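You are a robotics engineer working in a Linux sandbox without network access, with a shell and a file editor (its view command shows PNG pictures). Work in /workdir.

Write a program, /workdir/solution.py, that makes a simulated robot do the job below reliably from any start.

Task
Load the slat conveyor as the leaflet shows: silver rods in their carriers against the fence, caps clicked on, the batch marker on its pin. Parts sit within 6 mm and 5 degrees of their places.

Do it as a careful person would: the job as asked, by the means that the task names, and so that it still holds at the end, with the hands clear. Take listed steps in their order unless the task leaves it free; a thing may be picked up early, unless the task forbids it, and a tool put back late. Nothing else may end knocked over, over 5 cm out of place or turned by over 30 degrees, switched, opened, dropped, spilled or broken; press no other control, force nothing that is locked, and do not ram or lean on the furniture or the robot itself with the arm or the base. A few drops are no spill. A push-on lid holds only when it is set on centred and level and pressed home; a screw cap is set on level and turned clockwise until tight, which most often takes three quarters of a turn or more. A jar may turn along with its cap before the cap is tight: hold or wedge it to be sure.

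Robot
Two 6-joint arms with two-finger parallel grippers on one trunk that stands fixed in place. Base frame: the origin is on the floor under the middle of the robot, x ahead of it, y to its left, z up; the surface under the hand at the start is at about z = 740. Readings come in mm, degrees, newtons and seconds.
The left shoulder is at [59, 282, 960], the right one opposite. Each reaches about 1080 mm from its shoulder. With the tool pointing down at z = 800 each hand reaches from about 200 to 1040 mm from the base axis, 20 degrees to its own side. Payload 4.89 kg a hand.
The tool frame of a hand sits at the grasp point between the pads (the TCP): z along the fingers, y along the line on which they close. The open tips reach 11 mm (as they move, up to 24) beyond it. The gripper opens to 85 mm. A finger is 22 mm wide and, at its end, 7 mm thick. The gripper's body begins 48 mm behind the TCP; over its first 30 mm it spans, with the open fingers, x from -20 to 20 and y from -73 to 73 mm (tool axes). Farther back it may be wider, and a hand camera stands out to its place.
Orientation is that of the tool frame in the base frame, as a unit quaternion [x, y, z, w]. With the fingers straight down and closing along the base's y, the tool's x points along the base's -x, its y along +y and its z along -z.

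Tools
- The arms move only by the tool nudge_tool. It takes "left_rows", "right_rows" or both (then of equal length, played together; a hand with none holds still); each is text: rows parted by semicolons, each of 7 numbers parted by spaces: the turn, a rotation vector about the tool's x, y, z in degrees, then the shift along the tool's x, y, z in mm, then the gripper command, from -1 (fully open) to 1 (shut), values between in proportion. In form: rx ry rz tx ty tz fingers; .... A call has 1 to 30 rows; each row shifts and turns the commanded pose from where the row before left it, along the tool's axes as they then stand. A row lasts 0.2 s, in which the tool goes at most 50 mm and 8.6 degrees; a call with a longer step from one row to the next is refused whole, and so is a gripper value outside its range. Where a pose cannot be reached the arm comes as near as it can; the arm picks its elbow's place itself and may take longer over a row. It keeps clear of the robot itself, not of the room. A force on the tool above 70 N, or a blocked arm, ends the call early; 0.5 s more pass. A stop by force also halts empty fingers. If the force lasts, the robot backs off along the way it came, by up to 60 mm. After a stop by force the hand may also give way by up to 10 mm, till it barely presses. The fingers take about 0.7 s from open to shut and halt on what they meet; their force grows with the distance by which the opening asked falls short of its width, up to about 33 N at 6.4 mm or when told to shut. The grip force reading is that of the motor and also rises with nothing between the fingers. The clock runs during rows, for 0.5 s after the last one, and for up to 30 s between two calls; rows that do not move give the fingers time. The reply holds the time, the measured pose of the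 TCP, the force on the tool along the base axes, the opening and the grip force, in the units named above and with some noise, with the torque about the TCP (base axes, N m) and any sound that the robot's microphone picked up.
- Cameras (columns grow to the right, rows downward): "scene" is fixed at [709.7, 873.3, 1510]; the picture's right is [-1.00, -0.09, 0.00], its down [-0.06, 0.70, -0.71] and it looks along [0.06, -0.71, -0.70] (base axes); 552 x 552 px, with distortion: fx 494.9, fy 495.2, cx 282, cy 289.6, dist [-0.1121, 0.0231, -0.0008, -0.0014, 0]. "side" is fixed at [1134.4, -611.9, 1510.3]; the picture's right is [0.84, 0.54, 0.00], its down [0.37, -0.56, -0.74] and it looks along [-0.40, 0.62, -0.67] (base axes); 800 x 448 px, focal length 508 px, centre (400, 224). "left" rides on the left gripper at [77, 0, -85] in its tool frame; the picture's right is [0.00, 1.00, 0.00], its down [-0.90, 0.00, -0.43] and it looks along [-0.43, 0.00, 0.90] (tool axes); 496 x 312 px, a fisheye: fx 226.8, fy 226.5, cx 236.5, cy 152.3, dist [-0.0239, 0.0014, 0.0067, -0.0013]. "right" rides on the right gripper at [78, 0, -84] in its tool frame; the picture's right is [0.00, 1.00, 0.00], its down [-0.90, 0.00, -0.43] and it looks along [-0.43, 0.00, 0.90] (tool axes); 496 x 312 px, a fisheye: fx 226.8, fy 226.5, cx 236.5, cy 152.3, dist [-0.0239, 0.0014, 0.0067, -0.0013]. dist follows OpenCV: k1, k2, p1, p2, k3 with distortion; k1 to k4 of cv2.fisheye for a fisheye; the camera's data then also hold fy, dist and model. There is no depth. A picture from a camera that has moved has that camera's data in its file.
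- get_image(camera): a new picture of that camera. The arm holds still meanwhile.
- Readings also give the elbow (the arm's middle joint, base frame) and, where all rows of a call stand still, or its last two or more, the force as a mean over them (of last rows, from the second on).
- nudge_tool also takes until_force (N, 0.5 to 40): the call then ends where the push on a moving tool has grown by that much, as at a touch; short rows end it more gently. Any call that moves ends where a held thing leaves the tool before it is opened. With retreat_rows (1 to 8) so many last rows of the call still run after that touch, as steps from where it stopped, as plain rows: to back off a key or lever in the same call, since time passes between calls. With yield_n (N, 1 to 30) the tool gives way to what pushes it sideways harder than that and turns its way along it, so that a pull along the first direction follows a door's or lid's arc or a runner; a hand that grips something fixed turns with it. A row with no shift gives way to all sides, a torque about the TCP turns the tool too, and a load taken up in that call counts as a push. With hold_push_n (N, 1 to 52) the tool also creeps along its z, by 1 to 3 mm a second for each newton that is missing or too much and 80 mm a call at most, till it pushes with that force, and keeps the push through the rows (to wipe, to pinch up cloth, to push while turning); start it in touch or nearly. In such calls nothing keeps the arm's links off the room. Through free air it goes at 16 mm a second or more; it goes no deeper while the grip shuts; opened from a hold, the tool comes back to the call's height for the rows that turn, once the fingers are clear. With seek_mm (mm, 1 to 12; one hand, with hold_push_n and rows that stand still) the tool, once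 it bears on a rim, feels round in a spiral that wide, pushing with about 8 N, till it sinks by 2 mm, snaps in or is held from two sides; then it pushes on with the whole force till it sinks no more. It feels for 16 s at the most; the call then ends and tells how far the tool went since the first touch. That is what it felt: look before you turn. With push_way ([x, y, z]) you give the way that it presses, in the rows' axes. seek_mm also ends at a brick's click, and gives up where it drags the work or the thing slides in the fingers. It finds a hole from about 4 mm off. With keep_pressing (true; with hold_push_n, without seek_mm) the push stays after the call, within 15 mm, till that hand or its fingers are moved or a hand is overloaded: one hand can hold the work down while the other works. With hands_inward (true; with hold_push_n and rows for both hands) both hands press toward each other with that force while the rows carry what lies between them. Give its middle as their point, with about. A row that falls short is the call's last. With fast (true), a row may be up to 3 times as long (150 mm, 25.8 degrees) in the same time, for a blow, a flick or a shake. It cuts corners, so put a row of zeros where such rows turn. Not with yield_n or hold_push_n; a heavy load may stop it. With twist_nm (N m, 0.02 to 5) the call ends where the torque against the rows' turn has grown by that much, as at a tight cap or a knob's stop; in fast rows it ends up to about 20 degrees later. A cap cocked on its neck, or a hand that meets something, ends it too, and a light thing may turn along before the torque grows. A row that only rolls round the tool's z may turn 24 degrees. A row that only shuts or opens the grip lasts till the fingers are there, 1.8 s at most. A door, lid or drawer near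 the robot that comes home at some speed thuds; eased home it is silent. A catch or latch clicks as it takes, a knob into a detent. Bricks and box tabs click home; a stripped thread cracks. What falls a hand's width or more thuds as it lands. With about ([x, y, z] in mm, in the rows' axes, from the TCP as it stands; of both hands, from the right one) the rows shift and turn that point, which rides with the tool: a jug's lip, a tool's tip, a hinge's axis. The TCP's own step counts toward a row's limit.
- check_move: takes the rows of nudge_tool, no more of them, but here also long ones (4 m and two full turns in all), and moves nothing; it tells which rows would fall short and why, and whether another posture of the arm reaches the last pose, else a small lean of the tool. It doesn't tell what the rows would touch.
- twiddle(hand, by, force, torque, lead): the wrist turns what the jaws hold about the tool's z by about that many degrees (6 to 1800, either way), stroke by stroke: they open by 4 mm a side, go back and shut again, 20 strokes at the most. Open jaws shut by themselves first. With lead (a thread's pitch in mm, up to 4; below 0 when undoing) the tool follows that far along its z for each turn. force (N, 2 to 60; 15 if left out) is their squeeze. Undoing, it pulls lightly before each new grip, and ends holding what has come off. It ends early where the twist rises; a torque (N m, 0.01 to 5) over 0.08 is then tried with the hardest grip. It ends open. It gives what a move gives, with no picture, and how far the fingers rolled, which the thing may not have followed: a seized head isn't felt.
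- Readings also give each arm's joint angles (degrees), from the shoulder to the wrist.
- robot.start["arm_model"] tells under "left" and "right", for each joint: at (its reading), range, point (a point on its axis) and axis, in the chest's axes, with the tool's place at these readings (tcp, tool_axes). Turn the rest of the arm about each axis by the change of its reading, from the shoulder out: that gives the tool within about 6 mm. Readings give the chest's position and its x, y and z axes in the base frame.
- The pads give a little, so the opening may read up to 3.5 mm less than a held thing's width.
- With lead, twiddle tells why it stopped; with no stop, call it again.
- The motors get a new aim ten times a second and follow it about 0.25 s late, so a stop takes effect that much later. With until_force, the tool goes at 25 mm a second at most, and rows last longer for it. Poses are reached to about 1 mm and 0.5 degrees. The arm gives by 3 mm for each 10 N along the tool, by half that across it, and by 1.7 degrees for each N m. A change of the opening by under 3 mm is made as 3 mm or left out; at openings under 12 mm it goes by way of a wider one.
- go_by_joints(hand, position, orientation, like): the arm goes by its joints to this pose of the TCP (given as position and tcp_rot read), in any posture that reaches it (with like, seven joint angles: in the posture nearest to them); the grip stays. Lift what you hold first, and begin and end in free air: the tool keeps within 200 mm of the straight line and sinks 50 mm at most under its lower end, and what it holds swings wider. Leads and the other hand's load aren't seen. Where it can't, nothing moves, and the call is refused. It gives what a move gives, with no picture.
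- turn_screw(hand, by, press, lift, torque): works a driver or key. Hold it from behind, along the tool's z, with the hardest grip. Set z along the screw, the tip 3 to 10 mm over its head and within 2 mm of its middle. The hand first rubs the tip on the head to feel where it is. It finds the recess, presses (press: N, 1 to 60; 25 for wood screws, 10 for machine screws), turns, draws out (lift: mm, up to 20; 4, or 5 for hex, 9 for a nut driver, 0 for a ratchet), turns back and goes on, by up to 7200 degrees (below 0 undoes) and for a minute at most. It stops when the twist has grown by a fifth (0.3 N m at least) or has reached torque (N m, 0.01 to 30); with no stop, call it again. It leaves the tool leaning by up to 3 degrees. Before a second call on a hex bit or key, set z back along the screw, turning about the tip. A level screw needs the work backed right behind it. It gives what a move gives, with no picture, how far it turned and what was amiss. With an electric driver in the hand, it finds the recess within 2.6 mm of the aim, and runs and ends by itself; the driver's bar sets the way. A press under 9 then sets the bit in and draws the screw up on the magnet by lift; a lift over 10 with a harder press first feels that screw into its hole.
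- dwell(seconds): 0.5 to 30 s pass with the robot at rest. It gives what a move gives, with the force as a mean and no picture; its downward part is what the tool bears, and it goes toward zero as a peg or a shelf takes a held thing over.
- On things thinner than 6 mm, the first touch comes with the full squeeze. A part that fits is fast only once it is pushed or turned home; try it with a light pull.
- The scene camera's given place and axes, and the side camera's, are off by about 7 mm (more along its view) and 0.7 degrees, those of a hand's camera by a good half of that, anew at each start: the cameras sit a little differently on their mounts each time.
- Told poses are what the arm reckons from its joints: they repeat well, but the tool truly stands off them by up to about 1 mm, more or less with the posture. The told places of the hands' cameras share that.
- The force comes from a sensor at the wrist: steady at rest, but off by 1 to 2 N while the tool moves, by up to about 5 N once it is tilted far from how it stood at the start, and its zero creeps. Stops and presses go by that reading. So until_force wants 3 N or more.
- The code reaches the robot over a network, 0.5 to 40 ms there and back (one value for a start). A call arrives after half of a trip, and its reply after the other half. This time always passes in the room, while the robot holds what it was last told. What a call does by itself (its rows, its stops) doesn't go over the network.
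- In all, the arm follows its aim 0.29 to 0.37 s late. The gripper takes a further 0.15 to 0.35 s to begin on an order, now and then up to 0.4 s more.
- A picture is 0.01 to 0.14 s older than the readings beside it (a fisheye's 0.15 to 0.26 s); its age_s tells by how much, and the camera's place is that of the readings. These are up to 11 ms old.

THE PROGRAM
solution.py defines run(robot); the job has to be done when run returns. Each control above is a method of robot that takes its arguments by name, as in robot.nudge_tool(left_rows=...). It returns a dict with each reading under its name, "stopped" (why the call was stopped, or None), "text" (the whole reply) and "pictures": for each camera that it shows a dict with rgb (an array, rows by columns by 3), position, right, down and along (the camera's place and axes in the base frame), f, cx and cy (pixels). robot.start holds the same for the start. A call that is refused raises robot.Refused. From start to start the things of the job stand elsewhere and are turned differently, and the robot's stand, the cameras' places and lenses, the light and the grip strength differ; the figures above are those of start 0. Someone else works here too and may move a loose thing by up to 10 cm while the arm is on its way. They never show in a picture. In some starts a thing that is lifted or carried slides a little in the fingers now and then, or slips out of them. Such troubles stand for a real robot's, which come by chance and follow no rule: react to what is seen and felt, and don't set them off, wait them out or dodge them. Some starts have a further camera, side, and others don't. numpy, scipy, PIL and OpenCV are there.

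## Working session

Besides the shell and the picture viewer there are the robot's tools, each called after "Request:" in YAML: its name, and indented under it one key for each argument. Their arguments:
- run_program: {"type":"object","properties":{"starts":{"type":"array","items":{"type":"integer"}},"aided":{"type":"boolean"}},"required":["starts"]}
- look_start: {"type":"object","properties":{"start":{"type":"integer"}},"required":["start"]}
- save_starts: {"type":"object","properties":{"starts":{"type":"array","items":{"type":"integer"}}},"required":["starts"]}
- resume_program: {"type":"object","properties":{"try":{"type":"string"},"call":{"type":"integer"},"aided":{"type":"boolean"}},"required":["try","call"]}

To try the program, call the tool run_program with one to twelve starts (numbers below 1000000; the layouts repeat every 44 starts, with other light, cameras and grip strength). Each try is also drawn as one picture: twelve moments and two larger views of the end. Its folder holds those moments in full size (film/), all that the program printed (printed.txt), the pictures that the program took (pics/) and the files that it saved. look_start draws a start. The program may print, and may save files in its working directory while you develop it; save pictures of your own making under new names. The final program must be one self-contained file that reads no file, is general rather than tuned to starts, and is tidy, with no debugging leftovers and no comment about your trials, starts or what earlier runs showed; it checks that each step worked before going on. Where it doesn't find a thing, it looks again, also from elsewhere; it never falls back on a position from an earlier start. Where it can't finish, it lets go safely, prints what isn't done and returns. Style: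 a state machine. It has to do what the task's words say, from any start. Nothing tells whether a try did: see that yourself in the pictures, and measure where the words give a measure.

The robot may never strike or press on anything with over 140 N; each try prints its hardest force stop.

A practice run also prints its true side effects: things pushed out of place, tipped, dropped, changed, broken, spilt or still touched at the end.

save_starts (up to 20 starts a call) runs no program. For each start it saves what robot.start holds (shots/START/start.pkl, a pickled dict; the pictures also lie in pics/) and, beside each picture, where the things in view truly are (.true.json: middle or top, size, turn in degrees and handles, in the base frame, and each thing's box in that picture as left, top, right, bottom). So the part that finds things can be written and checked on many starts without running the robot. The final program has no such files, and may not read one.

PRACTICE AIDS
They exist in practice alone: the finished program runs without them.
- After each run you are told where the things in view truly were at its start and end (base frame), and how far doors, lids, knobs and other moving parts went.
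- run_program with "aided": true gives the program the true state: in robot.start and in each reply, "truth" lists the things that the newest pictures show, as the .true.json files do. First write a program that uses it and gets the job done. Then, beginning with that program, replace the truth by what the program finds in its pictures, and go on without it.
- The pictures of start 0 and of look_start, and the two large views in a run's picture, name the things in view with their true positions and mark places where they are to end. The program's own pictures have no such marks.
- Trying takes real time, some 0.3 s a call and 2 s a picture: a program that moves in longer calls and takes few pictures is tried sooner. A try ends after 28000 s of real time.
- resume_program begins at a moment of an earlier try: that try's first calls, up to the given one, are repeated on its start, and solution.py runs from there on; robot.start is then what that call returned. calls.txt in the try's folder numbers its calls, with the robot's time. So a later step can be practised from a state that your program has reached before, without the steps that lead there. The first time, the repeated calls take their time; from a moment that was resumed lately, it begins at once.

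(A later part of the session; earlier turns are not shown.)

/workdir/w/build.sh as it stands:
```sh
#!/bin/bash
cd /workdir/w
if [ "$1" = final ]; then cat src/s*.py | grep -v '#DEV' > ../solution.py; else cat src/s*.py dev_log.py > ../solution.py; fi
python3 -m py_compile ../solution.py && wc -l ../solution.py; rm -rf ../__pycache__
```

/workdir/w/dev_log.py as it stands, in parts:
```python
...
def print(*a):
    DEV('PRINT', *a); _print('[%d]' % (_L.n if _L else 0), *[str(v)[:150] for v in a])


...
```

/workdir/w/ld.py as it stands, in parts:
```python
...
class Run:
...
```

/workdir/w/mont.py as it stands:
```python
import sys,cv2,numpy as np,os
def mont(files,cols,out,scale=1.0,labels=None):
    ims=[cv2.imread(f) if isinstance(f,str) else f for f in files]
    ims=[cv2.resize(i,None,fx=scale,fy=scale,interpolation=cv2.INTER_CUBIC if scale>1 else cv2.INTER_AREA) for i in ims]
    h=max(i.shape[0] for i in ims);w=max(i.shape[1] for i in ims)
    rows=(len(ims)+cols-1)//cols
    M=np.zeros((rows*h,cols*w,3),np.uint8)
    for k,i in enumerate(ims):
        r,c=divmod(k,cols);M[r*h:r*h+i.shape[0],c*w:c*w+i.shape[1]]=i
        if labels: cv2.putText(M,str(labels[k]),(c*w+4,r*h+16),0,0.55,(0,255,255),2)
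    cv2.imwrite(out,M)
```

Request:
run_program:
  starts: [33,77,121,165]
  aided: true

```text
start 33: the program ran to its end; ended at 875 s after 489 calls; force stops 0; side effects: none; picture: runs/028_start33/film.png
truly, at the start (base frame, mm): medium silver rod middle [746.0, -255.0, 752.0], turned -100.0 degrees; thin silver rod middle [726.0, 599.0, 750.0], turned -106.0 degrees; thick silver rod middle [713.0, 416.0, 756.0], turned 94.0 degrees; thin silver rod middle [715.0, -191.0, 750.0], turned 90.0 degrees; medium silver rod middle [732.0, 472.0, 752.0], turned -91.0 degrees; thick silver rod middle [712.0, -338.0, 756.0], turned 75.0 degrees; thin silver rod middle [691.0, 319.0, 750.0], turned -90.0 degrees; batch marker middle [938.0, 341.0, 771.0], turned 8.0 degrees; blue rod cap middle [561.0, 325.0, 749.0], turned 86.0 degrees; red rod cap middle [586.0, 42.0, 749.0], turned -77.0 degrees; yellow rod cap middle [714.0, 12.0, 749.0], turned -80.0 degrees; red rod cap middle [691.0, 270.0, 749.0], turned 59.0 degrees; blue rod cap middle [637.0, -23.0, 749.0], turned -162.0 degrees; yellow rod cap middle [645.0, 147.0, 749.0], turned -97.0 degrees; red rod cap middle [597.0, 98.0, 749.0], turned -180.0 degrees
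truly, at the end (base frame, mm): medium silver rod middle [826.0, 13.0, 843.0], turned -90.0 degrees; thin silver rod middle [826.0, 187.0, 841.0], turned -90.0 degrees; thick silver rod middle [826.0, 129.0, 847.0], turned -90.0 degrees; thin silver rod middle [826.0, -103.0, 841.0], turned -90.0 degrees; medium silver rod middle [826.0, 245.0, 843.0], turned -90.0 degrees; thick silver rod middle [826.0, -45.0, 847.0], turned -90.0 degrees; thin silver rod middle [826.0, 71.0, 841.0], turned -90.0 degrees; batch marker middle [858.0, 303.0, 846.0], turned -7.0 degrees; blue rod cap middle [743.0, 245.0, 843.0], turned 90.0 degrees; red rod cap middle [743.0, -104.0, 841.0], turned -90.0 degrees; yellow rod cap middle [743.0, -45.0, 847.0], turned 90.0 degrees; red rod cap middle [743.0, 186.0, 841.0], turned -90.0 degrees; blue rod cap middle [743.0, 12.0, 843.0], turned -90.0 degrees; yellow rod cap middle [743.0, 128.0, 847.0], turned -90.0 degrees; red rod cap middle [743.0, 71.0, 841.0], turned -89.0 degrees
[361] grasp: a move ended early (stopped in row 8 (right hand): the held thing left the tool; the commanded pose is now the measured one)

start 77: the program ran to its end; ended at 823 s after 444 calls; force stops 0; side effects: none; picture: runs/028_start77/film.png
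truly, at the start (base frame, mm): medium silver rod middle [746.0, -255.0, 752.0], turned -100.0 degrees; thin silver rod middle [726.0, 599.0, 750.0], turned -106.0 degrees; thick silver rod middle [713.0, 416.0, 756.0], turned 94.0 degrees; thin silver rod middle [715.0, -191.0, 750.0], turned 90.0 degrees; medium silver rod middle [732.0, 472.0, 752.0], turned -91.0 degrees; thick silver rod middle [712.0, -338.0, 756.0], turned 75.0 degrees; thin silver rod middle [691.0, 319.0, 750.0], turned -90.0 degrees; batch marker middle [938.0, 341.0, 771.0], turned 8.0 degrees; blue rod cap middle [561.0, 325.0, 749.0], turned 86.0 degrees; red rod cap middle [586.0, 42.0, 749.0], turned -77.0 degrees; yellow rod cap middle [714.0, 12.0, 749.0], turned -80.0 degrees; red rod cap middle [691.0, 270.0, 749.0], turned 59.0 degrees; blue rod cap middle [637.0, -23.0, 749.0], turned -162.0 degrees; yellow rod cap middle [645.0, 147.0, 749.0], turned -97.0 degrees; red rod cap middle [597.0, 98.0, 749.0], turned -180.0 degrees
truly, at the end (base frame, mm): medium silver rod middle [826.0, 12.0, 843.0], turned -90.0 degrees; thin silver rod middle [826.0, 187.0, 841.0], turned -90.0 degrees; thick silver rod middle [826.0, 128.0, 847.0], turned -90.0 degrees; thin silver rod middle [826.0, -103.0, 841.0], turned -90.0 degrees; medium silver rod middle [826.0, 245.0, 843.0], turned -90.0 degrees; thick silver rod middle [826.0, -45.0, 847.0], turned -90.0 degrees; thin silver rod middle [826.0, 71.0, 841.0], turned -90.0 degrees; batch marker middle [858.0, 303.0, 846.0], turned -7.0 degrees; blue rod cap middle [743.0, 245.0, 843.0], turned 90.0 degrees; red rod cap middle [743.0, -104.0, 841.0], turned -90.0 degrees; yellow rod cap middle [743.0, -45.0, 847.0], turned 90.0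 degrees; red rod cap middle [743.0, 186.0, 841.0], turned -90.0 degrees; blue rod cap middle [743.0, 12.0, 843.0], turned -90.0 degrees; yellow rod cap middle [743.0, 128.0, 847.0], turned -90.0 degrees; red rod cap middle [743.0, 71.0, 841.0], turned -83.0 degrees

start 121: the program ran to its end; ended at 878 s after 501 calls; force stops 0; side effects: none; picture: runs/028_start121/film.png
truly, at the start (base frame, mm): medium silver rod middle [746.0, -255.0, 752.0], turned -100.0 degrees; thin silver rod middle [726.0, 599.0, 750.0], turned -106.0 degrees; thick silver rod middle [713.0, 416.0, 756.0], turned 94.0 degrees; thin silver rod middle [715.0, -191.0, 750.0], turned 90.0 degrees; medium silver rod middle [732.0, 472.0, 752.0], turned -91.0 degrees; thick silver rod middle [712.0, -338.0, 756.0], turned 75.0 degrees; thin silver rod middle [691.0, 319.0, 750.0], turned -90.0 degrees; batch marker middle [938.0, 341.0, 771.0], turned 8.0 degrees; blue rod cap middle [561.0, 325.0, 749.0], turned 86.0 degrees; red rod cap middle [586.0, 42.0, 749.0], turned -77.0 degrees; yellow rod cap middle [714.0, 12.0, 749.0], turned -80.0 degrees; red rod cap middle [691.0, 270.0, 749.0], turned 59.0 degrees; blue rod cap middle [637.0, -23.0, 749.0], turned -162.0 degrees; yellow rod cap middle [645.0, 147.0, 749.0], turned -97.0 degrees; red rod cap middle [597.0, 98.0, 749.0], turned -180.0 degrees
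truly, at the end (base frame, mm): medium silver rod middle [826.0, 13.0, 843.0], turned -90.0 degrees; thin silver rod middle [826.0, 186.0, 841.0], turned -90.0 degrees; thick silver rod middle [826.0, 129.0, 847.0], turned -90.0 degrees; thin silver rod middle [826.0, -104.0, 841.0], turned -90.0 degrees; medium silver rod middle [826.0, 245.0, 843.0], turned -90.0 degrees; thick silver rod middle [826.0, -45.0, 847.0], turned -90.0 degrees; thin silver rod middle [826.0, 70.0, 841.0], turned -90.0 degrees; batch marker middle [858.0, 303.0, 846.0], turned -7.0 degrees; blue rod cap middle [743.0, 245.0, 843.0], turned 90.0 degrees; red rod cap middle [743.0, -104.0, 841.0], turned -90.0 degrees; yellow rod cap middle [743.0, -45.0, 847.0], turned 90.0 degrees; red rod cap middle [743.0, 186.0, 841.0], turned -90.0 degrees; blue rod cap middle [743.0, 14.0, 843.0], turned -90.0 degrees; yellow rod cap middle [743.0, 129.0, 847.0], turned -90.0 degrees; red rod cap middle [743.0, 70.0, 841.0], turned -88.0 degrees
[266] grasp: the blue cap is no longer where it was

start 165: the program ran to its end; ended at 853 s after 456 calls; force stops 0; side effects: none; picture: runs/028_start165/film.png
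truly, at the start (base frame, mm): medium silver rod middle [746.0, -255.0, 752.0], turned -100.0 degrees; thin silver rod middle [726.0, 599.0, 750.0], turned -106.0 degrees; thick silver rod middle [713.0, 416.0, 756.0], turned 94.0 degrees; thin silver rod middle [715.0, -191.0, 750.0], turned 90.0 degrees; medium silver rod middle [732.0, 472.0, 752.0], turned -91.0 degrees; thick silver rod middle [712.0, -338.0, 756.0], turned 75.0 degrees; thin silver rod middle [691.0, 319.0, 750.0], turned -90.0 degrees; batch marker middle [938.0, 341.0, 771.0], turned 8.0 degrees; blue rod cap middle [561.0, 325.0, 749.0], turned 86.0 degrees; red rod cap middle [586.0, 42.0, 749.0], turned -77.0 degrees; yellow rod cap middle [714.0, 12.0, 749.0], turned -80.0 degrees; red rod cap middle [691.0, 270.0, 749.0], turned 59.0 degrees; blue rod cap middle [637.0, -23.0, 749.0], turned -162.0 degrees; yellow rod cap middle [645.0, 147.0, 749.0], turned -97.0 degrees; red rod cap middle [597.0, 98.0, 749.0], turned -180.0 degrees
truly, at the end (base frame, mm): medium silver rod middle [826.0, 13.0, 843.0], turned -90.0 degrees; thin silver rod middle [826.0, 186.0, 841.0], turned -90.0 degrees; thick silver rod middle [826.0, 129.0, 847.0], turned -90.0 degrees; thin silver rod middle [826.0, -104.0, 841.0], turned -90.0 degrees; medium silver rod middle [826.0, 245.0, 843.0], turned -90.0 degrees; thick silver rod middle [826.0, -45.0, 847.0], turned -90.0 degrees; thin silver rod middle [826.0, 70.0, 841.0], turned -90.0 degrees; batch marker middle [858.0, 303.0, 846.0], turned -7.0 degrees; blue rod cap middle [743.0, 244.0, 843.0], turned 90.0 degrees; red rod cap middle [743.0, -104.0, 841.0], turned -90.0 degrees; yellow rod cap middle [743.0, -45.0, 847.0], turned 90.0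 degrees; red rod cap middle [743.0, 186.0, 841.0], turned -90.0 degrees; blue rod cap middle [743.0, 13.0, 843.0], turned -90.0 degrees; yellow rod cap middle [743.0, 129.0, 847.0], turned -90.0 degrees; red rod cap middle [743.0, 70.0, 841.0], turned -89.0 degrees
```

```bash
cd /workdir/w; cat > z5.py <<'E'
from ld import *
for i in (33,77,121,165):
    R=Run(f'028_start{i}')
    a=[n for n,k,v in R.notes if k=='plan' and v[0]==7][0]
    b=[n for n,k,v in R.notes if n>a and k=='state' and v[0]=='SET_MARKER'][0]
    print(i,[np.round(np.linalg.norm(R.L[n][2]['left_force']),1).item() for n in range(a+1,b+1) if 'left_force' in R.L[n][2]])
R=Run('028_start77')
last=[(n,x) for n in range(len(R.L)) for x in R.L[n][2].get('truth',[]) if 'red' in x['name'] and abs(x['centre'][1]-71)<3 and x['centre'][2]>830]
for n,x in last[::max(1,len(last)//6)]: print(n,x['centre'],x['yaw'],x['tilt'],x['foot_top_z'])
ns=[n for n,k,v in R.notes if k=='home' and v[0]=='red cap'];print(ns)
mont([R.L[n][2]['pictures'][R.L[n][1]['camera']]['rgb'][40:280,110:370,::-1] for n in ns],3,'m1.png',2.0,ns)
E
python3 z5.py; grep -n -i "marker" /workdir/runs/028_start77/dev.txt | cut -c1-230 | grep -v stock
```

```text
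33 [0.5, 0.4, 0.8, 0.8, 1.5, 0.9, 0.7, 0.8, 0.4, 0.7]
77 [0.6, 0.7, 0.9, 1.2, 0.9, 1.0, 0.6, 0.5, 0.5, 0.2, 0.2, 0.6]
121 [1.3, 1.4, 1.1, 1.1, 1.2, 1.5, 1.0, 1.0, 0.8, 1.3, 1.2, 0.5, 0.4]
165 [0.3, 0.7, 0.7, 0.9, 0.6, 0.5, 0.8, 0.8, 0.9, 0.8, 0.6, 1.3, 0.9]
332 [708.0, 72.0, 840.0] -97.0 90 [829.0, 851.0]
350 [743.0, 71.0, 841.0] -83.0 90 [830.0, 852.0]
368 [743.0, 71.0, 841.0] -83.0 90 [830.0, 852.0]
386 [743.0, 71.0, 841.0] -83.0 90 [830.0, 852.0]
404 [743.0, 71.0, 841.0] -83.0 90 [830.0, 852.0]
422 [743.0, 71.0, 841.0] -83.0 90 [830.0, 852.0]
440 [743.0, 71.0, 841.0] -83.0 90 [830.0, 852.0]
[297, 345, 416, 443, 443, 443]
105:234 t437 plan 7 left marker@[ 79.9 240.9  31. ]^[0.0, 0.0, -1.0] [ 85.7 242.5  42.1  15.    0. ] 52.00 drop(marker@[  0.  203.  106.2]^[-0.0, -0.0, -1.0] y0 True)
106:238 t452 inspect marker@[ 79.9 240.9  31. ]^[0.0, 0.0, -1.0] fit(marker@[ 80.4 241.6  31. ]^[0.0, 0.0, -1.0] q0.97 n38)
108:241 t456 inspect marker@[ 80.4 241.6  31. ]^[0.0, 0.0, -1.0] fit(marker@[ 81.8 242.   31. ]^[0.0, 0.0, -1.0] q0.90 n31)
109:246 t463 width marker 27.50 [-0.3  0.2 -0.1]
111:249 t468 hold marker@[ -0.1 203.  151.1]^[0.0, -0.0, -1.0] fit(marker@[ -1.3 203.4 150.2]^[0.0, -0.0, -1.0] q1.00 n30)
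112:249 t468 state SET_MARKER
113:251 t475 threaded marker [0. 0. 0.] -1.27 [0.2 0.  1. ]
115:255 t481 home marker [-0.1  0.2 -0.9] 0.98 55 1.00
230:443 t813 home marker [-0.6 -0.2  2. ] 1.00 113 0.98
```

View /workdir/w/m1.png

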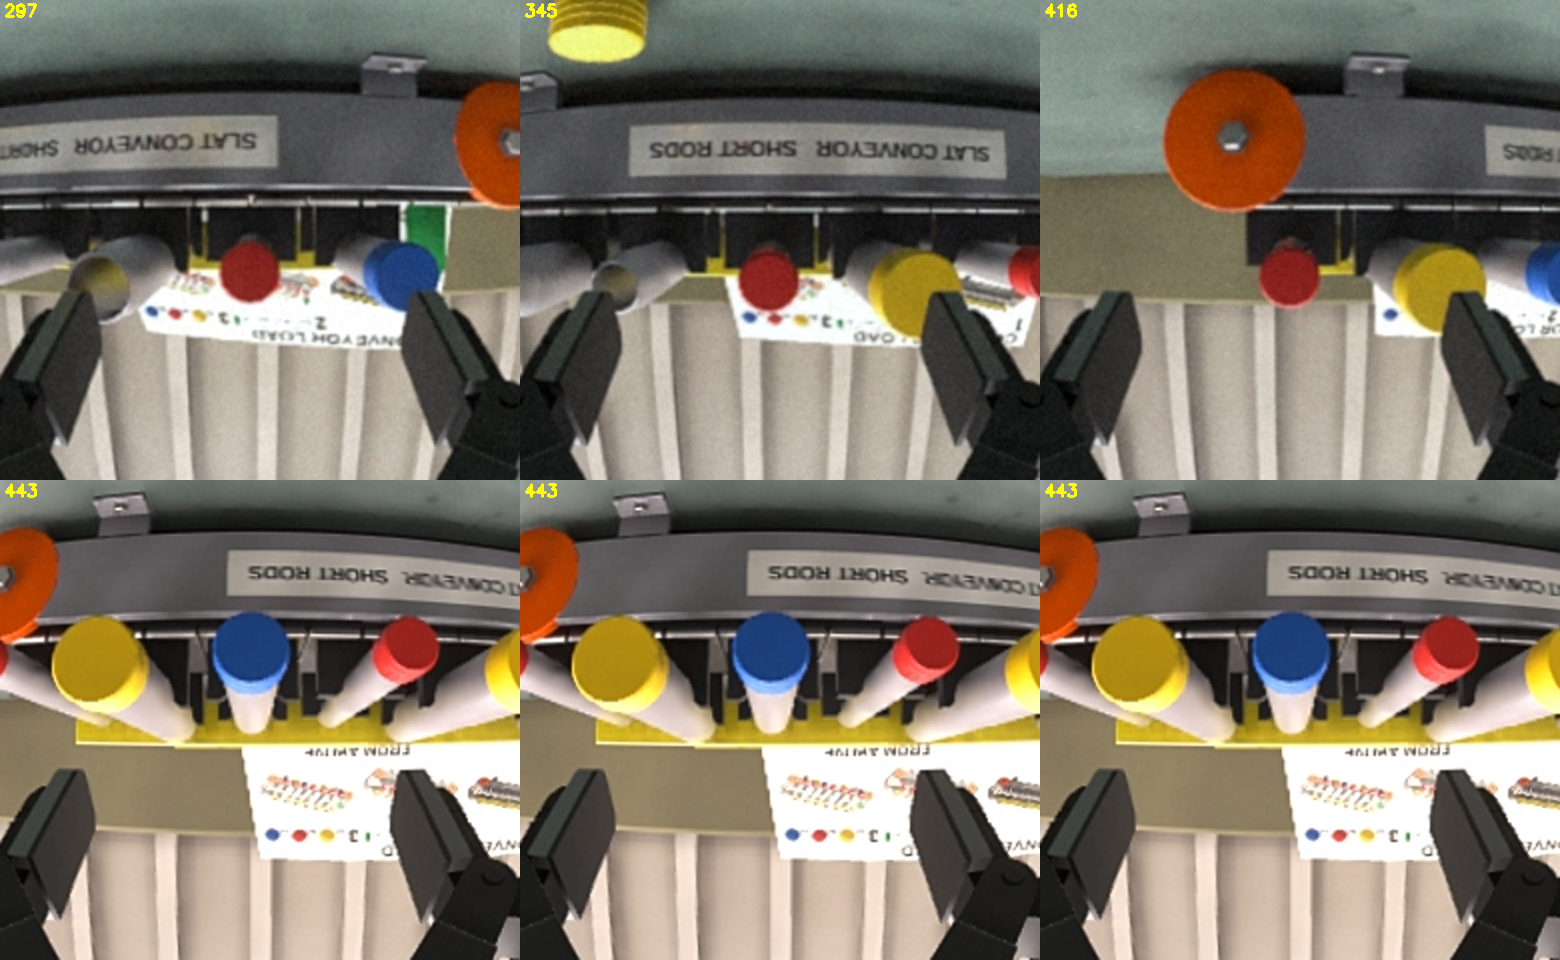

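```bash
cd /workdir/w; ./build.sh final; cp ../solution.py final_v2.py; md5sum ../solution.py; grep -n -i -E "DEV|dbg|truth|pickle|open\(" ../solution.py | head; awk 'length>120' ../solution.py | wc -l; ls ../runs | grep -E "start4[4-9][0-9]$" | head
```

```text
1915 ../solution.py
36adcc2690844a45220fe9e1a57731ff  ../solution.py
0
```

Request:
run_program:
  starts: [440,441,442,443,444,445,446,447,448,449,450,451]

```text
start 440: the program ran to its end; ended at 752 s after 420 calls; force stops 0; side effects: none; picture: runs/029_start440/film.png
truly, at the start (base frame, mm): medium silver rod middle [720.0, -284.0, 752.0], turned -95.0 degrees; thin silver rod middle [711.0, 522.0, 750.0], turned -80.0 degrees; thick silver rod middle [736.0, 360.0, 756.0], turned 94.0 degrees; thin silver rod middle [788.0, -225.0, 750.0], turned 95.0 degrees; medium silver rod middle [754.0, 423.0, 752.0], turned -97.0 degrees; thick silver rod middle [764.0, -344.0, 756.0], turned 95.0 degrees; thin silver rod middle [715.0, 302.0, 750.0], turned -95.0 degrees; batch marker middle [889.0, 360.0, 771.0], turned -72.0 degrees; blue rod cap middle [734.0, 196.0, 749.0], turned 105.0 degrees; red rod cap middle [770.0, 3.0, 749.0], turned -161.0 degrees; yellow rod cap middle [684.0, -165.0, 749.0], turned 45.0 degrees; red rod cap middle [664.0, 209.0, 749.0], turned -9.0 degrees; blue rod cap middle [753.0, -133.0, 749.0], turned -115.0 degrees; yellow rod cap middle [715.0, 125.0, 749.0], turned 29.0 degrees; red rod cap middle [668.0, -36.0, 749.0], turned 85.0 degrees
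truly, at the end (base frame, mm): medium silver rod middle [876.0, -37.0, 843.0], turned -90.0 degrees; thin silver rod middle [876.0, 136.0, 841.0], turned -90.0 degrees; thick silver rod middle [876.0, 79.0, 847.0], turned -90.0 degrees; thin silver rod middle [876.0, -153.0, 841.0], turned -90.0 degrees; medium silver rod middle [876.0, 194.0, 843.0], turned -90.0 degrees; thick silver rod middle [876.0, -95.0, 847.0], turned -90.0 degrees; thin silver rod middle [876.0, 21.0, 841.0], turned -90.0 degrees; batch marker middle [908.0, 253.0, 846.0], turned -28.0 degrees; blue rod cap middle [793.0, 194.0, 843.0], turned -90.0 degrees; red rod cap middle [793.0, -153.0, 841.0], turned 90.0 degrees; yellow rod cap middle [793.0, -94.0, 847.0], turned 90.0 degrees; red rod cap middle [793.0, 136.0, 841.0], turned -90.0 degrees; blue rod cap middle [793.0, -37.0, 843.0], turned 90.0 degrees; yellow rod cap middle [793.0, 79.0, 847.0], turned 90.0 degrees; red rod cap middle [793.0, 22.0, 841.0], turned 90.0 degrees

start 441: the program ran to its end; ended at 745 s after 398 calls; force stops 0; side effects: none; picture: runs/029_start441/film.png
truly, at the start (base frame, mm): medium silver rod middle [786.0, -414.0, 752.0], turned -81.0 degrees; thin silver rod middle [819.0, 402.0, 750.0], turned -97.0 degrees; thick silver rod middle [746.0, 247.0, 756.0], turned 90.0 degrees; thin silver rod middle [755.0, -315.0, 750.0], turned 78.0 degrees; medium silver rod middle [831.0, 318.0, 752.0], turned -79.0 degrees; thick silver rod middle [808.0, -500.0, 756.0], turned 86.0 degrees; thin silver rod middle [786.0, 195.0, 750.0], turned -95.0 degrees; batch marker middle [1072.0, 359.0, 771.0], turned 174.0 degrees; blue rod cap middle [697.0, 97.0, 749.0],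 turned 79.0 degrees; red rod cap middle [696.0, -94.0, 749.0], turned -118.0 degrees; yellow rod cap middle [745.0, -244.0, 749.0], turned -49.0 degrees; red rod cap middle [774.0, 139.0, 749.0], turned 173.0 degrees; blue rod cap middle [767.0, -175.0, 749.0], turned -71.0 degrees; yellow rod cap middle [800.0, -100.0, 749.0], turned 6.0 degrees; red rod cap middle [755.0, 31.0, 749.0], turned 154.0 degrees
truly, at the end (base frame, mm): medium silver rod middle [926.0, -137.0, 843.0], turned -90.0 degrees; thin silver rod middle [926.0, 37.0, 841.0], turned -90.0 degrees; thick silver rod middle [926.0, -21.0, 847.0], turned -90.0 degrees; thin silver rod middle [926.0, -253.0, 841.0], turned -90.0 degrees; medium silver rod middle [926.0, 95.0, 843.0], turned -90.0 degrees; thick silver rod middle [926.0, -195.0, 847.0], turned -90.0 degrees; thin silver rod middle [926.0, -79.0, 841.0], turned -90.0 degrees; batch marker middle [958.0, 153.0, 846.0], turned 173.0 degrees; blue rod cap middle [843.0, 95.0, 843.0], turned 90.0 degrees; red rod cap middle [843.0, -79.0, 841.0], turned -90.0 degrees; yellow rod cap middle [843.0, -195.0, 847.0], turned -90.0 degrees; red rod cap middle [843.0, 37.0, 841.0], turned 90.0 degrees; blue rod cap middle [843.0, -137.0, 843.0], turned 90.0 degrees; yellow rod cap middle [843.0, -21.0, 847.0], turned 90.0 degrees; red rod cap middle [843.0, -253.0, 841.0], turned -90.0 degrees

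start 442: the program ran to its end; ended at 869 s after 476 calls; force stops 0; side effects: none; picture: runs/029_start442/film.png
truly, at the start (base frame, mm): medium silver rod middle [771.0, -229.0, 752.0], turned -92.0 degrees; thin silver rod middle [711.0, 571.0, 750.0], turned -84.0 degrees; thick silver rod middle [784.0, 400.0, 756.0], turned 95.0 degrees; thin silver rod middle [755.0, -149.0, 750.0], turned 105.0 degrees; medium silver rod middle [767.0, 472.0, 752.0], turned -82.0 degrees; thick silver rod middle [770.0, -290.0, 756.0], turned 86.0 degrees; thin silver rod middle [723.0, 334.0, 750.0], turned -93.0 degrees; batch marker middle [925.0, 433.0, 771.0], turned 152.0 degrees; blue rod cap middle [612.0, 267.0, 749.0], turned 64.0 degrees; red rod cap middle [704.0, 6.0, 749.0], turned -136.0 degrees; yellow rod cap middle [792.0, 36.0, 749.0], turned 30.0 degrees; red rod cap middle [785.0, 219.0, 749.0], turned 100.0 degrees; blue rod cap middle [723.0, -64.0, 749.0], turned 46.0 degrees; yellow rod cap middle [725.0, 240.0, 749.0], turned 87.0 degrees; red rod cap middle [705.0, 108.0, 749.0], turned -1.0 degrees
truly, at the end (base frame, mm): medium silver rod middle [876.0, 13.0, 843.0], turned -90.0 degrees; thin silver rod middle [876.0, 187.0, 841.0], turned -89.0 degrees; thick silver rod middle [876.0, 129.0, 847.0], turned -90.0 degrees; thin silver rod middle [876.0, -103.0, 841.0], turned -90.0 degrees; medium silver rod middle [876.0, 245.0, 843.0], turned -90.0 degrees; thick silver rod middle [876.0, -46.0, 847.0], turned -90.0 degrees; thin silver rod middle [876.0, 71.0, 841.0], turned -90.0 degrees; batch marker middle [908.0, 303.0, 846.0], turned 152.0 degrees; blue rod cap middle [793.0, 244.0, 843.0],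 turned 90.0 degrees; red rod cap middle [793.0, -103.0, 841.0], turned -90.0 degrees; yellow rod cap middle [793.0, -46.0, 847.0], turned 90.0 degrees; red rod cap middle [793.0, 186.0, 841.0], turned -89.0 degrees; blue rod cap middle [793.0, 14.0, 843.0], turned 89.0 degrees; yellow rod cap middle [793.0, 128.0, 847.0], turned -89.0 degrees; red rod cap middle [793.0, 70.0, 841.0], turned 90.0 degrees
push home: a move ended early (stopped in row 1 (right hand): the held thing left the tool; the commanded pose is now the measured one)

start 443: the program ran to its end; ended at 977 s after 517 calls; force stops 0; side effects: none; picture: runs/029_start443/film.png
truly, at the start (base frame, mm): medium silver rod middle [793.0, -351.0, 752.0], turned -96.0 degrees; thin silver rod middle [779.0, 494.0, 750.0], turned -108.0 degrees; thick silver rod middle [740.0, 315.0, 756.0], turned 91.0 degrees; thin silver rod middle [714.0, -260.0, 750.0], turned 80.0 degrees; medium silver rod middle [723.0, 374.0, 752.0], turned -87.0 degrees; thick silver rod middle [769.0, -452.0, 756.0], turned 124.0 degrees; thin silver rod middle [702.0, 253.0, 750.0], turned -97.0 degrees; batch marker middle [1032.0, 439.0, 771.0], turned 18.0 degrees; blue rod cap middle [796.0, 83.0, 749.0], turned -13.0 degrees; red rod cap middle [754.0, -157.0, 749.0], turned 17.0 degrees; yellow rod cap middle [669.0, -136.0, 749.0], turned 95.0 degrees; red rod cap middle [741.0, 188.0, 749.0], turned 164.0 degrees; blue rod cap middle [749.0, -105.0, 749.0], turned -105.0 degrees; yellow rod cap middle [744.0, -28.0, 749.0], turned 70.0 degrees; red rod cap middle [812.0, 14.0, 749.0], turned -57.0 degrees
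truly, at the end (base frame, mm): medium silver rod middle [876.0, -87.0, 843.0], turned -90.0 degrees; thin silver rod middle [876.0, 86.0, 841.0], turned -90.0 degrees; thick silver rod middle [876.0, 28.0, 847.0], turned -90.0 degrees; thin silver rod middle [876.0, -203.0, 841.0], turned -90.0 degrees; medium silver rod middle [876.0, 144.0, 843.0], turned -90.0 degrees; thick silver rod middle [876.0, -145.0, 847.0], turned -90.0 degrees; thin silver rod middle [876.0, -30.0, 841.0], turned -90.0 degrees; batch marker middle [908.0, 203.0, 846.0], turned 18.0 degrees; blue rod cap middle [793.0, 144.0, 843.0], turned -90.0 degrees; red rod cap middle [793.0, -203.0, 841.0], turned -90.0 degrees; yellow rod cap middle [793.0, 29.0, 847.0], turned 90.0 degrees; red rod cap middle [793.0, 86.0, 841.0], turned 90.0 degrees; blue rod cap middle [793.0, -87.0, 843.0], turned 90.0 degrees; yellow rod cap middle [793.0, -144.0, 847.0], turned 90.0 degrees; red rod cap middle [793.0, -29.0, 841.0], turned 90.0 degrees
grasp: the yellow cap is no longer where it was
carry: a move ended early (stopped in row 13 (right hand): the held thing left the tool; the commanded pose is now the measured one)

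start 444: the program ran to its end; ended at 939 s after 498 calls; force stops 0; side effects: none; picture: runs/029_start444/film.png
truly, at the start (base frame, mm): medium silver rod middle [753.0, -187.0, 752.0], turned -84.0 degrees; thin silver rod middle [738.0, 593.0, 750.0], turned -108.0 degrees; thick silver rod middle [703.0, 449.0, 756.0], turned 93.0 degrees; thin silver rod middle [774.0, -133.0, 750.0], turned 87.0 degrees; medium silver rod middle [720.0, 505.0, 752.0], turned -87.0 degrees; thick silver rod middle [827.0, -292.0, 756.0], turned 55.0 degrees; thin silver rod middle [725.0, 400.0, 750.0], turned -90.0 degrees; batch marker middle [915.0, 547.0, 771.0], turned -8.0 degrees; blue rod cap middle [765.0, 248.0, 749.0], turned 92.0 degrees; red rod cap middle [749.0, 120.0, 749.0], turned -7.0 degrees; yellow rod cap middle [750.0, -63.0, 749.0], turned 123.0 degrees; red rod cap middle [718.0, 250.0, 749.0], turned -124.0 degrees; blue rod cap middle [793.0, 166.0, 749.0], turned -177.0 degrees; yellow rod cap middle [637.0, 212.0, 749.0], turned 140.0 degrees; red rod cap middle [665.0, 137.0, 749.0], turned 165.0 degrees
truly, at the end (base frame, mm): medium silver rod middle [876.0, 63.0, 843.0], turned -90.0 degrees; thin silver rod middle [876.0, 237.0, 841.0], turned -90.0 degrees; thick silver rod middle [876.0, 179.0, 847.0], turned -90.0 degrees; thin silver rod middle [876.0, -53.0, 841.0], turned -90.0 degrees; medium silver rod middle [876.0, 295.0, 844.0], turned -90.0 degrees; thick silver rod middle [876.0, 5.0, 847.0], turned -90.0 degrees; thin silver rod middle [876.0, 121.0, 841.0], turned -90.0 degrees; batch marker middle [908.0, 353.0, 846.0], turned -37.0 degrees; blue rod cap middle [793.0, 62.0, 843.0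], turned -90.0 degrees; red rod cap middle [793.0, -54.0, 841.0], turned 90.0 degrees; yellow rod cap middle [793.0, 5.0, 847.0], turned -90.0 degrees; red rod cap middle [793.0, 121.0, 841.0], turned 90.0 degrees; blue rod cap middle [793.0, 295.0, 843.0], turned 90.0 degrees; yellow rod cap middle [793.0, 179.0, 847.0], turned 90.0 degrees; red rod cap middle [793.0, 237.0, 841.0], turned 90.0 degrees
carry: a move ended early (stopped in row 9 (left hand): the held thing left the tool; the commanded pose is now the measured one)

start 445: the program ran to its end; ended at 754 s after 422 calls; force stops 0; side effects: none; picture: runs/029_start445/film.png
truly, at the start (base frame, mm): medium silver rod middle [785.0, -242.0, 752.0], turned -74.0 degrees; thin silver rod middle [801.0, 602.0, 750.0], turned -79.0 degrees; thick silver rod middle [709.0, 394.0, 756.0], turned 88.0 degrees; thin silver rod middle [763.0, -170.0, 750.0], turned 93.0 degrees; medium silver rod middle [806.0, 479.0, 752.0], turned -95.0 degrees; thick silver rod middle [746.0, -342.0, 756.0], turned 74.0 degrees; thin silver rod middle [725.0, 338.0, 750.0], turned -85.0 degrees; batch marker middle [937.0, 434.0, 771.0], turned -43.0 degrees; blue rod cap middle [687.0, 193.0, 749.0], turned -154.0 degrees; red rod cap middle [736.0, -24.0, 749.0], turned 70.0 degrees; yellow rod cap middle [699.0, -117.0, 749.0], turned 166.0 degrees; red rod cap middle [736.0, 268.0, 749.0], turned 153.0 degrees; blue rod cap middle [691.0, 47.0, 749.0], turned 25.0 degrees; yellow rod cap middle [786.0, 202.0, 749.0], turned 33.0 degrees; red rod cap middle [705.0, 124.0, 749.0], turned -33.0 degrees
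truly, at the end (base frame, mm): medium silver rod middle [876.0, 13.0, 843.0], turned -90.0 degrees; thin silver rod middle [876.0, 187.0, 841.0], turned -89.0 degrees; thick silver rod middle [876.0, 128.0, 847.0], turned -90.0 degrees; thin silver rod middle [876.0, -103.0, 841.0], turned -90.0 degrees; medium silver rod middle [876.0, 245.0, 843.0], turned -90.0 degrees; thick silver rod middle [876.0, -45.0, 847.0], turned -90.0 degrees; thin silver rod middle [876.0, 71.0, 841.0], turned -90.0 degrees; batch marker middle [908.0, 303.0, 846.0], turned -43.0 degrees; blue rod cap middle [793.0, 245.0, 843.0], turned -90.0 degrees; red rod cap middle [793.0, -103.0, 841.0], turned -90.0 degrees; yellow rod cap middle [793.0, -45.0, 847.0], turned -90.0 degrees; red rod cap middle [793.0, 186.0, 841.0], turned 91.0 degrees; blue rod cap middle [793.0, 12.0, 843.0], turned -90.0 degrees; yellow rod cap middle [793.0, 128.0, 847.0], turned 90.0 degrees; red rod cap middle [793.0, 70.0, 841.0], turned 90.0 degrees

start 446: the program ran to its end; ended at 757 s after 420 calls; force stops 0; side effects: none; picture: runs/029_start446/film.png
truly, at the start (base frame, mm): medium silver rod middle [812.0, -337.0, 752.0], turned -97.0 degrees; thin silver rod middle [739.0, 476.0, 750.0], turned -121.0 degrees; thick silver rod middle [754.0, 320.0, 756.0], turned 94.0 degrees; thin silver rod middle [705.0, -256.0, 750.0], turned 94.0 degrees; medium silver rod middle [724.0, 384.0, 752.0], turned -87.0 degrees; thick silver rod middle [804.0, -410.0, 756.0], turned 85.0 degrees; thin silver rod middle [757.0, 227.0, 750.0], turned -111.0 degrees; batch marker middle [1038.0, 316.0, 771.0], turned -18.0 degrees; blue rod cap middle [735.0, 148.0, 749.0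], turned -169.0 degrees; red rod cap middle [653.0, -193.0, 749.0], turned -154.0 degrees; yellow rod cap middle [744.0, -182.0, 749.0], turned 160.0 degrees; red rod cap middle [623.0, 179.0, 749.0], turned 110.0 degrees; blue rod cap middle [691.0, -61.0, 749.0], turned -51.0 degrees; yellow rod cap middle [765.0, 17.0, 749.0], turned -164.0 degrees; red rod cap middle [710.0, 95.0, 749.0], turned -123.0 degrees
truly, at the end (base frame, mm): medium silver rod middle [876.0, -88.0, 843.0], turned -90.0 degrees; thin silver rod middle [876.0, 87.0, 841.0], turned -90.0 degrees; thick silver rod middle [876.0, 29.0, 847.0], turned -90.0 degrees; thin silver rod middle [876.0, -204.0, 841.0], turned -90.0 degrees; medium silver rod middle [876.0, 145.0, 843.0], turned -90.0 degrees; thick silver rod middle [876.0, -145.0, 847.0], turned -90.0 degrees; thin silver rod middle [876.0, -29.0, 841.0], turned -90.0 degrees; batch marker middle [908.0, 203.0, 846.0], turned -18.0 degrees; blue rod cap middle [793.0, 145.0, 843.0], turned 90.0 degrees; red rod cap middle [793.0, -204.0, 841.0], turned -90.0 degrees; yellow rod cap middle [793.0, -145.0, 847.0], turned -90.0 degrees; red rod cap middle [793.0, 87.0, 841.0], turned 90.0 degrees; blue rod cap middle [793.0, -88.0, 843.0], turned 90.0 degrees; yellow rod cap middle [793.0, 29.0, 847.0], turned 90.0 degrees; red rod cap middle [793.0, -29.0, 841.0], turned -90.0 degrees

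start 447: the program ran to its end; ended at 807 s after 449 calls; force stops 0; side effects: none; picture: runs/029_start447/film.png
truly, at the start (base frame, mm): medium silver rod middle [880.0, -279.0, 752.0], turned -90.0 degrees; thin silver rod middle [905.0, 554.0, 750.0], turned -122.0 degrees; thick silver rod middle [831.0, 348.0, 756.0], turned 94.0 degrees; thin silver rod middle [823.0, -192.0, 750.0], turned 62.0 degrees; medium silver rod middle [847.0, 413.0, 752.0], turned -89.0 degrees; thick silver rod middle [805.0, -360.0, 756.0], turned 89.0 degrees; thin silver rod middle [775.0, 300.0, 750.0], turned -90.0 degrees; batch marker middle [1023.0, 424.0, 771.0], turned 0.0 degrees; blue rod cap middle [734.0, 130.0, 749.0], turned -104.0 degrees; red rod cap middle [717.0, -12.0, 749.0], turned 154.0 degrees; yellow rod cap middle [723.0, -282.0, 749.0], turned -118.0 degrees; red rod cap middle [697.0, 191.0, 749.0], turned 141.0 degrees; blue rod cap middle [721.0, -95.0, 749.0], turned 76.0 degrees; yellow rod cap middle [806.0, 30.0, 749.0], turned -124.0 degrees; red rod cap middle [676.0, 117.0, 749.0], turned 59.0 degrees
truly, at the end (base frame, mm): medium silver rod middle [926.0, -36.0, 843.0], turned -91.0 degrees; thin silver rod middle [926.0, 136.0, 841.0], turned -90.0 degrees; thick silver rod middle [926.0, 78.0, 847.0], turned -90.0 degrees; thin silver rod middle [926.0, -153.0, 841.0], turned -90.0 degrees; medium silver rod middle [926.0, 195.0, 843.0], turned -90.0 degrees; thick silver rod middle [926.0, -95.0, 847.0], turned -90.0 degrees; thin silver rod middle [926.0, 20.0, 841.0], turned -90.0 degrees; batch marker middle [958.0, 253.0, 846.0], turned 0.0 degrees; blue rod cap middle [843.0, 195.0, 843.0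], turned -90.0 degrees; red rod cap middle [843.0, -152.0, 841.0], turned 90.0 degrees; yellow rod cap middle [843.0, -95.0, 847.0], turned -90.0 degrees; red rod cap middle [843.0, 136.0, 841.0], turned 90.0 degrees; blue rod cap middle [843.0, -35.0, 843.0], turned 89.0 degrees; yellow rod cap middle [843.0, 78.0, 847.0], turned 90.0 degrees; red rod cap middle [843.0, 20.0, 841.0], turned 90.0 degrees
grasp: the red cap is no longer where it was

start 448: the program ran to its end; ended at 853 s after 465 calls; force stops 0; side effects: none; picture: runs/029_start448/film.png
truly, at the start (base frame, mm): medium silver rod middle [770.0, -368.0, 752.0], turned -83.0 degrees; thin silver rod middle [793.0, 466.0, 750.0], turned -114.0 degrees; thick silver rod middle [779.0, 300.0, 756.0], turned 84.0 degrees; thin silver rod middle [804.0, -305.0, 750.0], turned 82.0 degrees; medium silver rod middle [797.0, 375.0, 752.0], turned -83.0 degrees; thick silver rod middle [753.0, -443.0, 756.0], turned 89.0 degrees; thin silver rod middle [772.0, 243.0, 750.0], turned -88.0 degrees; batch marker middle [989.0, 342.0, 771.0], turned -75.0 degrees; blue rod cap middle [855.0, -16.0, 749.0], turned 38.0 degrees; red rod cap middle [733.0, -51.0, 749.0], turned 15.0 degrees; yellow rod cap middle [782.0, -141.0, 749.0], turned 25.0 degrees; red rod cap middle [758.0, 89.0, 749.0], turned 122.0 degrees; blue rod cap middle [791.0, -78.0, 749.0], turned -93.0 degrees; yellow rod cap middle [834.0, 151.0, 749.0], turned 29.0 degrees; red rod cap middle [776.0, -13.0, 749.0], turned 96.0 degrees
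truly, at the end (base frame, mm): medium silver rod middle [926.0, -88.0, 843.0], turned -90.0 degrees; thin silver rod middle [926.0, 86.0, 841.0], turned -90.0 degrees; thick silver rod middle [926.0, 28.0, 847.0], turned -90.0 degrees; thin silver rod middle [926.0, -203.0, 841.0], turned -90.0 degrees; medium silver rod middle [926.0, 145.0, 843.0], turned -90.0 degrees; thick silver rod middle [926.0, -145.0, 847.0], turned -90.0 degrees; thin silver rod middle [926.0, -29.0, 841.0], turned -90.0 degrees; batch marker middle [958.0, 203.0, 846.0], turned -75.0 degrees; blue rod cap middle [843.0, -88.0, 843.0], turned -90.0 degrees; red rod cap middle [843.0, -29.0, 841.0], turned 90.0 degrees; yellow rod cap middle [843.0, -145.0, 847.0], turned 90.0 degrees; red rod cap middle [843.0, 86.0, 841.0], turned -90.0 degrees; blue rod cap middle [843.0, 145.0, 843.0], turned 90.0 degrees; yellow rod cap middle [843.0, 28.0, 847.0], turned 90.0 degrees; red rod cap middle [843.0, -204.0, 841.0], turned -90.0 degrees

start 449: the program ran to its end; ended at 920 s after 505 calls; force stops 0; side effects: none; picture: runs/029_start449/film.png
truly, at the start (base frame, mm): medium silver rod middle [867.0, -346.0, 752.0], turned -91.0 degrees; thin silver rod middle [924.0, 471.0, 750.0], turned -62.0 degrees; thick silver rod middle [851.0, 293.0, 756.0], turned 89.0 degrees; thin silver rod middle [841.0, -260.0, 750.0], turned 75.0 degrees; medium silver rod middle [804.0, 376.0, 752.0], turned -95.0 degrees; thick silver rod middle [921.0, -435.0, 756.0], turned 120.0 degrees; thin silver rod middle [831.0, 236.0, 750.0], turned -90.0 degrees; batch marker middle [967.0, 376.0, 771.0], turned -50.0 degrees; blue rod cap middle [844.0, 66.0, 749.0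], turned -7.0 degrees; red rod cap middle [759.0, -122.0, 749.0], turned -69.0 degrees; yellow rod cap middle [831.0, -127.0, 749.0], turned 15.0 degrees; red rod cap middle [822.0, 144.0, 749.0], turned 62.0 degrees; blue rod cap middle [806.0, -47.0, 749.0], turned 112.0 degrees; yellow rod cap middle [783.0, 23.0, 749.0], turned 38.0 degrees; red rod cap middle [757.0, 146.0, 749.0], turned -104.0 degrees
truly, at the end (base frame, mm): medium silver rod middle [976.0, -87.0, 843.0], turned -90.0 degrees; thin silver rod middle [976.0, 86.0, 841.0], turned -90.0 degrees; thick silver rod middle [976.0, -144.0, 847.0], turned -90.0 degrees; thin silver rod middle [976.0, -203.0, 841.0], turned -90.0 degrees; medium silver rod middle [976.0, 144.0, 843.0], turned -90.0 degrees; thick silver rod middle [976.0, 29.0, 847.0], turned -90.0 degrees; thin silver rod middle [976.0, -30.0, 841.0], turned -90.0 degrees; batch marker middle [1008.0, 203.0, 846.0], turned -51.0 degrees; blue rod cap middle [893.0, 145.0, 843.0], turned 90.0 degrees; red rod cap middle [893.0, -203.0, 841.0], turned -90.0 degrees; yellow rod cap middle [893.0, -144.0, 847.0], turned 90.0 degrees; red rod cap middle [893.0, -30.0, 841.0], turned -90.0 degrees; blue rod cap middle [893.0, -87.0, 843.0], turned 90.0 degrees; yellow rod cap middle [893.0, 28.0, 847.0], turned -90.0 degrees; red rod cap middle [893.0, 86.0, 841.0], turned -90.0 degrees
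grasp: a move ended early (stopped in row 9 (right hand): the held thing left the tool; the commanded pose is now the measured one)

start 450: the program ran to its end; ended at 793 s after 443 calls; force stops 0; side effects: none; picture: runs/029_start450/film.png
truly, at the start (base frame, mm): medium silver rod middle [714.0, -397.0, 752.0], turned -85.0 degrees; thin silver rod middle [782.0, 408.0, 750.0], turned -84.0 degrees; thick silver rod middle [691.0, 256.0, 756.0], turned 82.0 degrees; thin silver rod middle [699.0, -259.0, 750.0], turned 127.0 degrees; medium silver rod middle [759.0, 341.0, 752.0], turned -91.0 degrees; thick silver rod middle [710.0, -520.0, 756.0], turned 106.0 degrees; thin silver rod middle [648.0, 175.0, 750.0], turned -89.0 degrees; batch marker middle [975.0, 293.0, 771.0], turned 19.0 degrees; blue rod cap middle [717.0, -6.0, 749.0], turned 7.0 degrees; red rod cap middle [723.0, -110.0, 749.0], turned 129.0 degrees; yellow rod cap middle [573.0, -229.0, 749.0], turned -94.0 degrees; red rod cap middle [652.0, 105.0, 749.0], turned 8.0 degrees; blue rod cap middle [675.0, -150.0, 749.0], turned 17.0 degrees; yellow rod cap middle [728.0, 82.0, 749.0], turned 168.0 degrees; red rod cap middle [632.0, 34.0, 749.0], turned 15.0 degrees
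truly, at the end (base frame, mm): medium silver rod middle [826.0, -137.0, 843.0], turned -90.0 degrees; thin silver rod middle [826.0, 36.0, 841.0], turned -90.0 degrees; thick silver rod middle [826.0, -21.0, 847.0], turned -90.0 degrees; thin silver rod middle [826.0, -253.0, 841.0], turned -90.0 degrees; medium silver rod middle [826.0, 95.0, 843.0], turned -90.0 degrees; thick silver rod middle [826.0, -196.0, 847.0], turned -90.0 degrees; thin silver rod middle [826.0, -79.0, 841.0], turned -90.0 degrees; batch marker middle [858.0, 153.0, 846.0], turned 19.0 degrees; blue rod cap middle [743.0, 95.0, 843.0], turned -90.0 degrees; red rod cap middle [743.0, -253.0, 841.0], turned -90.0 degrees; yellow rod cap middle [743.0, -195.0, 847.0], turned -90.0 degrees; red rod cap middle [743.0, -79.0, 841.0], turned 90.0 degrees; blue rod cap middle [743.0, -137.0, 843.0], turned 90.0 degrees; yellow rod cap middle [743.0, -21.0, 847.0], turned -90.0 degrees; red rod cap middle [743.0, 36.0, 841.0], turned -90.0 degrees

start 451: the program ran to its end; ended at 838 s after 440 calls; force stops 0; side effects: none; picture: runs/029_start451/film.png
truly, at the start (base frame, mm): medium silver rod middle [780.0, -235.0, 752.0], turned -84.0 degrees; thin silver rod middle [784.0, 556.0, 750.0], turned -92.0 degrees; thick silver rod middle [704.0, 410.0, 756.0], turned 95.0 degrees; thin silver rod middle [782.0, -149.0, 750.0], turned 68.0 degrees; medium silver rod middle [753.0, 480.0, 752.0], turned -83.0 degrees; thick silver rod middle [823.0, -355.0, 756.0], turned 92.0 degrees; thin silver rod middle [756.0, 317.0, 750.0], turned -90.0 degrees; batch marker middle [963.0, 423.0, 771.0], turned -30.0 degrees; blue rod cap middle [805.0, 138.0, 749.0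], turned 119.0 degrees; red rod cap middle [718.0, -26.0, 749.0], turned 87.0 degrees; yellow rod cap middle [635.0, -89.0, 749.0], turned 14.0 degrees; red rod cap middle [716.0, 239.0, 749.0], turned 149.0 degrees; blue rod cap middle [772.0, 28.0, 749.0], turned -1.0 degrees; yellow rod cap middle [661.0, 124.0, 749.0], turned -55.0 degrees; red rod cap middle [782.0, -25.0, 749.0], turned 71.0 degrees
truly, at the end (base frame, mm): medium silver rod middle [876.0, 13.0, 843.0], turned -90.0 degrees; thin silver rod middle [876.0, 187.0, 841.0], turned -90.0 degrees; thick silver rod middle [876.0, 129.0, 847.0], turned -90.0 degrees; thin silver rod middle [876.0, -103.0, 841.0], turned -90.0 degrees; medium silver rod middle [876.0, 244.0, 843.0], turned -90.0 degrees; thick silver rod middle [876.0, -46.0, 847.0], turned -90.0 degrees; thin silver rod middle [876.0, 70.0, 841.0], turned -90.0 degrees; batch marker middle [908.0, 303.0, 846.0], turned -15.0 degrees; blue rod cap middle [793.0, 244.0, 843.0], turned -90.0 degrees; red rod cap middle [793.0, -103.0, 841.0], turned -90.0 degrees; yellow rod cap middle [793.0, -46.0, 847.0], turned 90.0 degrees; red rod cap middle [793.0, 187.0, 841.0], turned -90.0 degrees; blue rod cap middle [793.0, 13.0, 843.0], turned 90.0 degrees; yellow rod cap middle [793.0, 128.0, 847.0], turned -90.0 degrees; red rod cap middle [793.0, 70.0, 841.0], turned 90.0 degrees
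```

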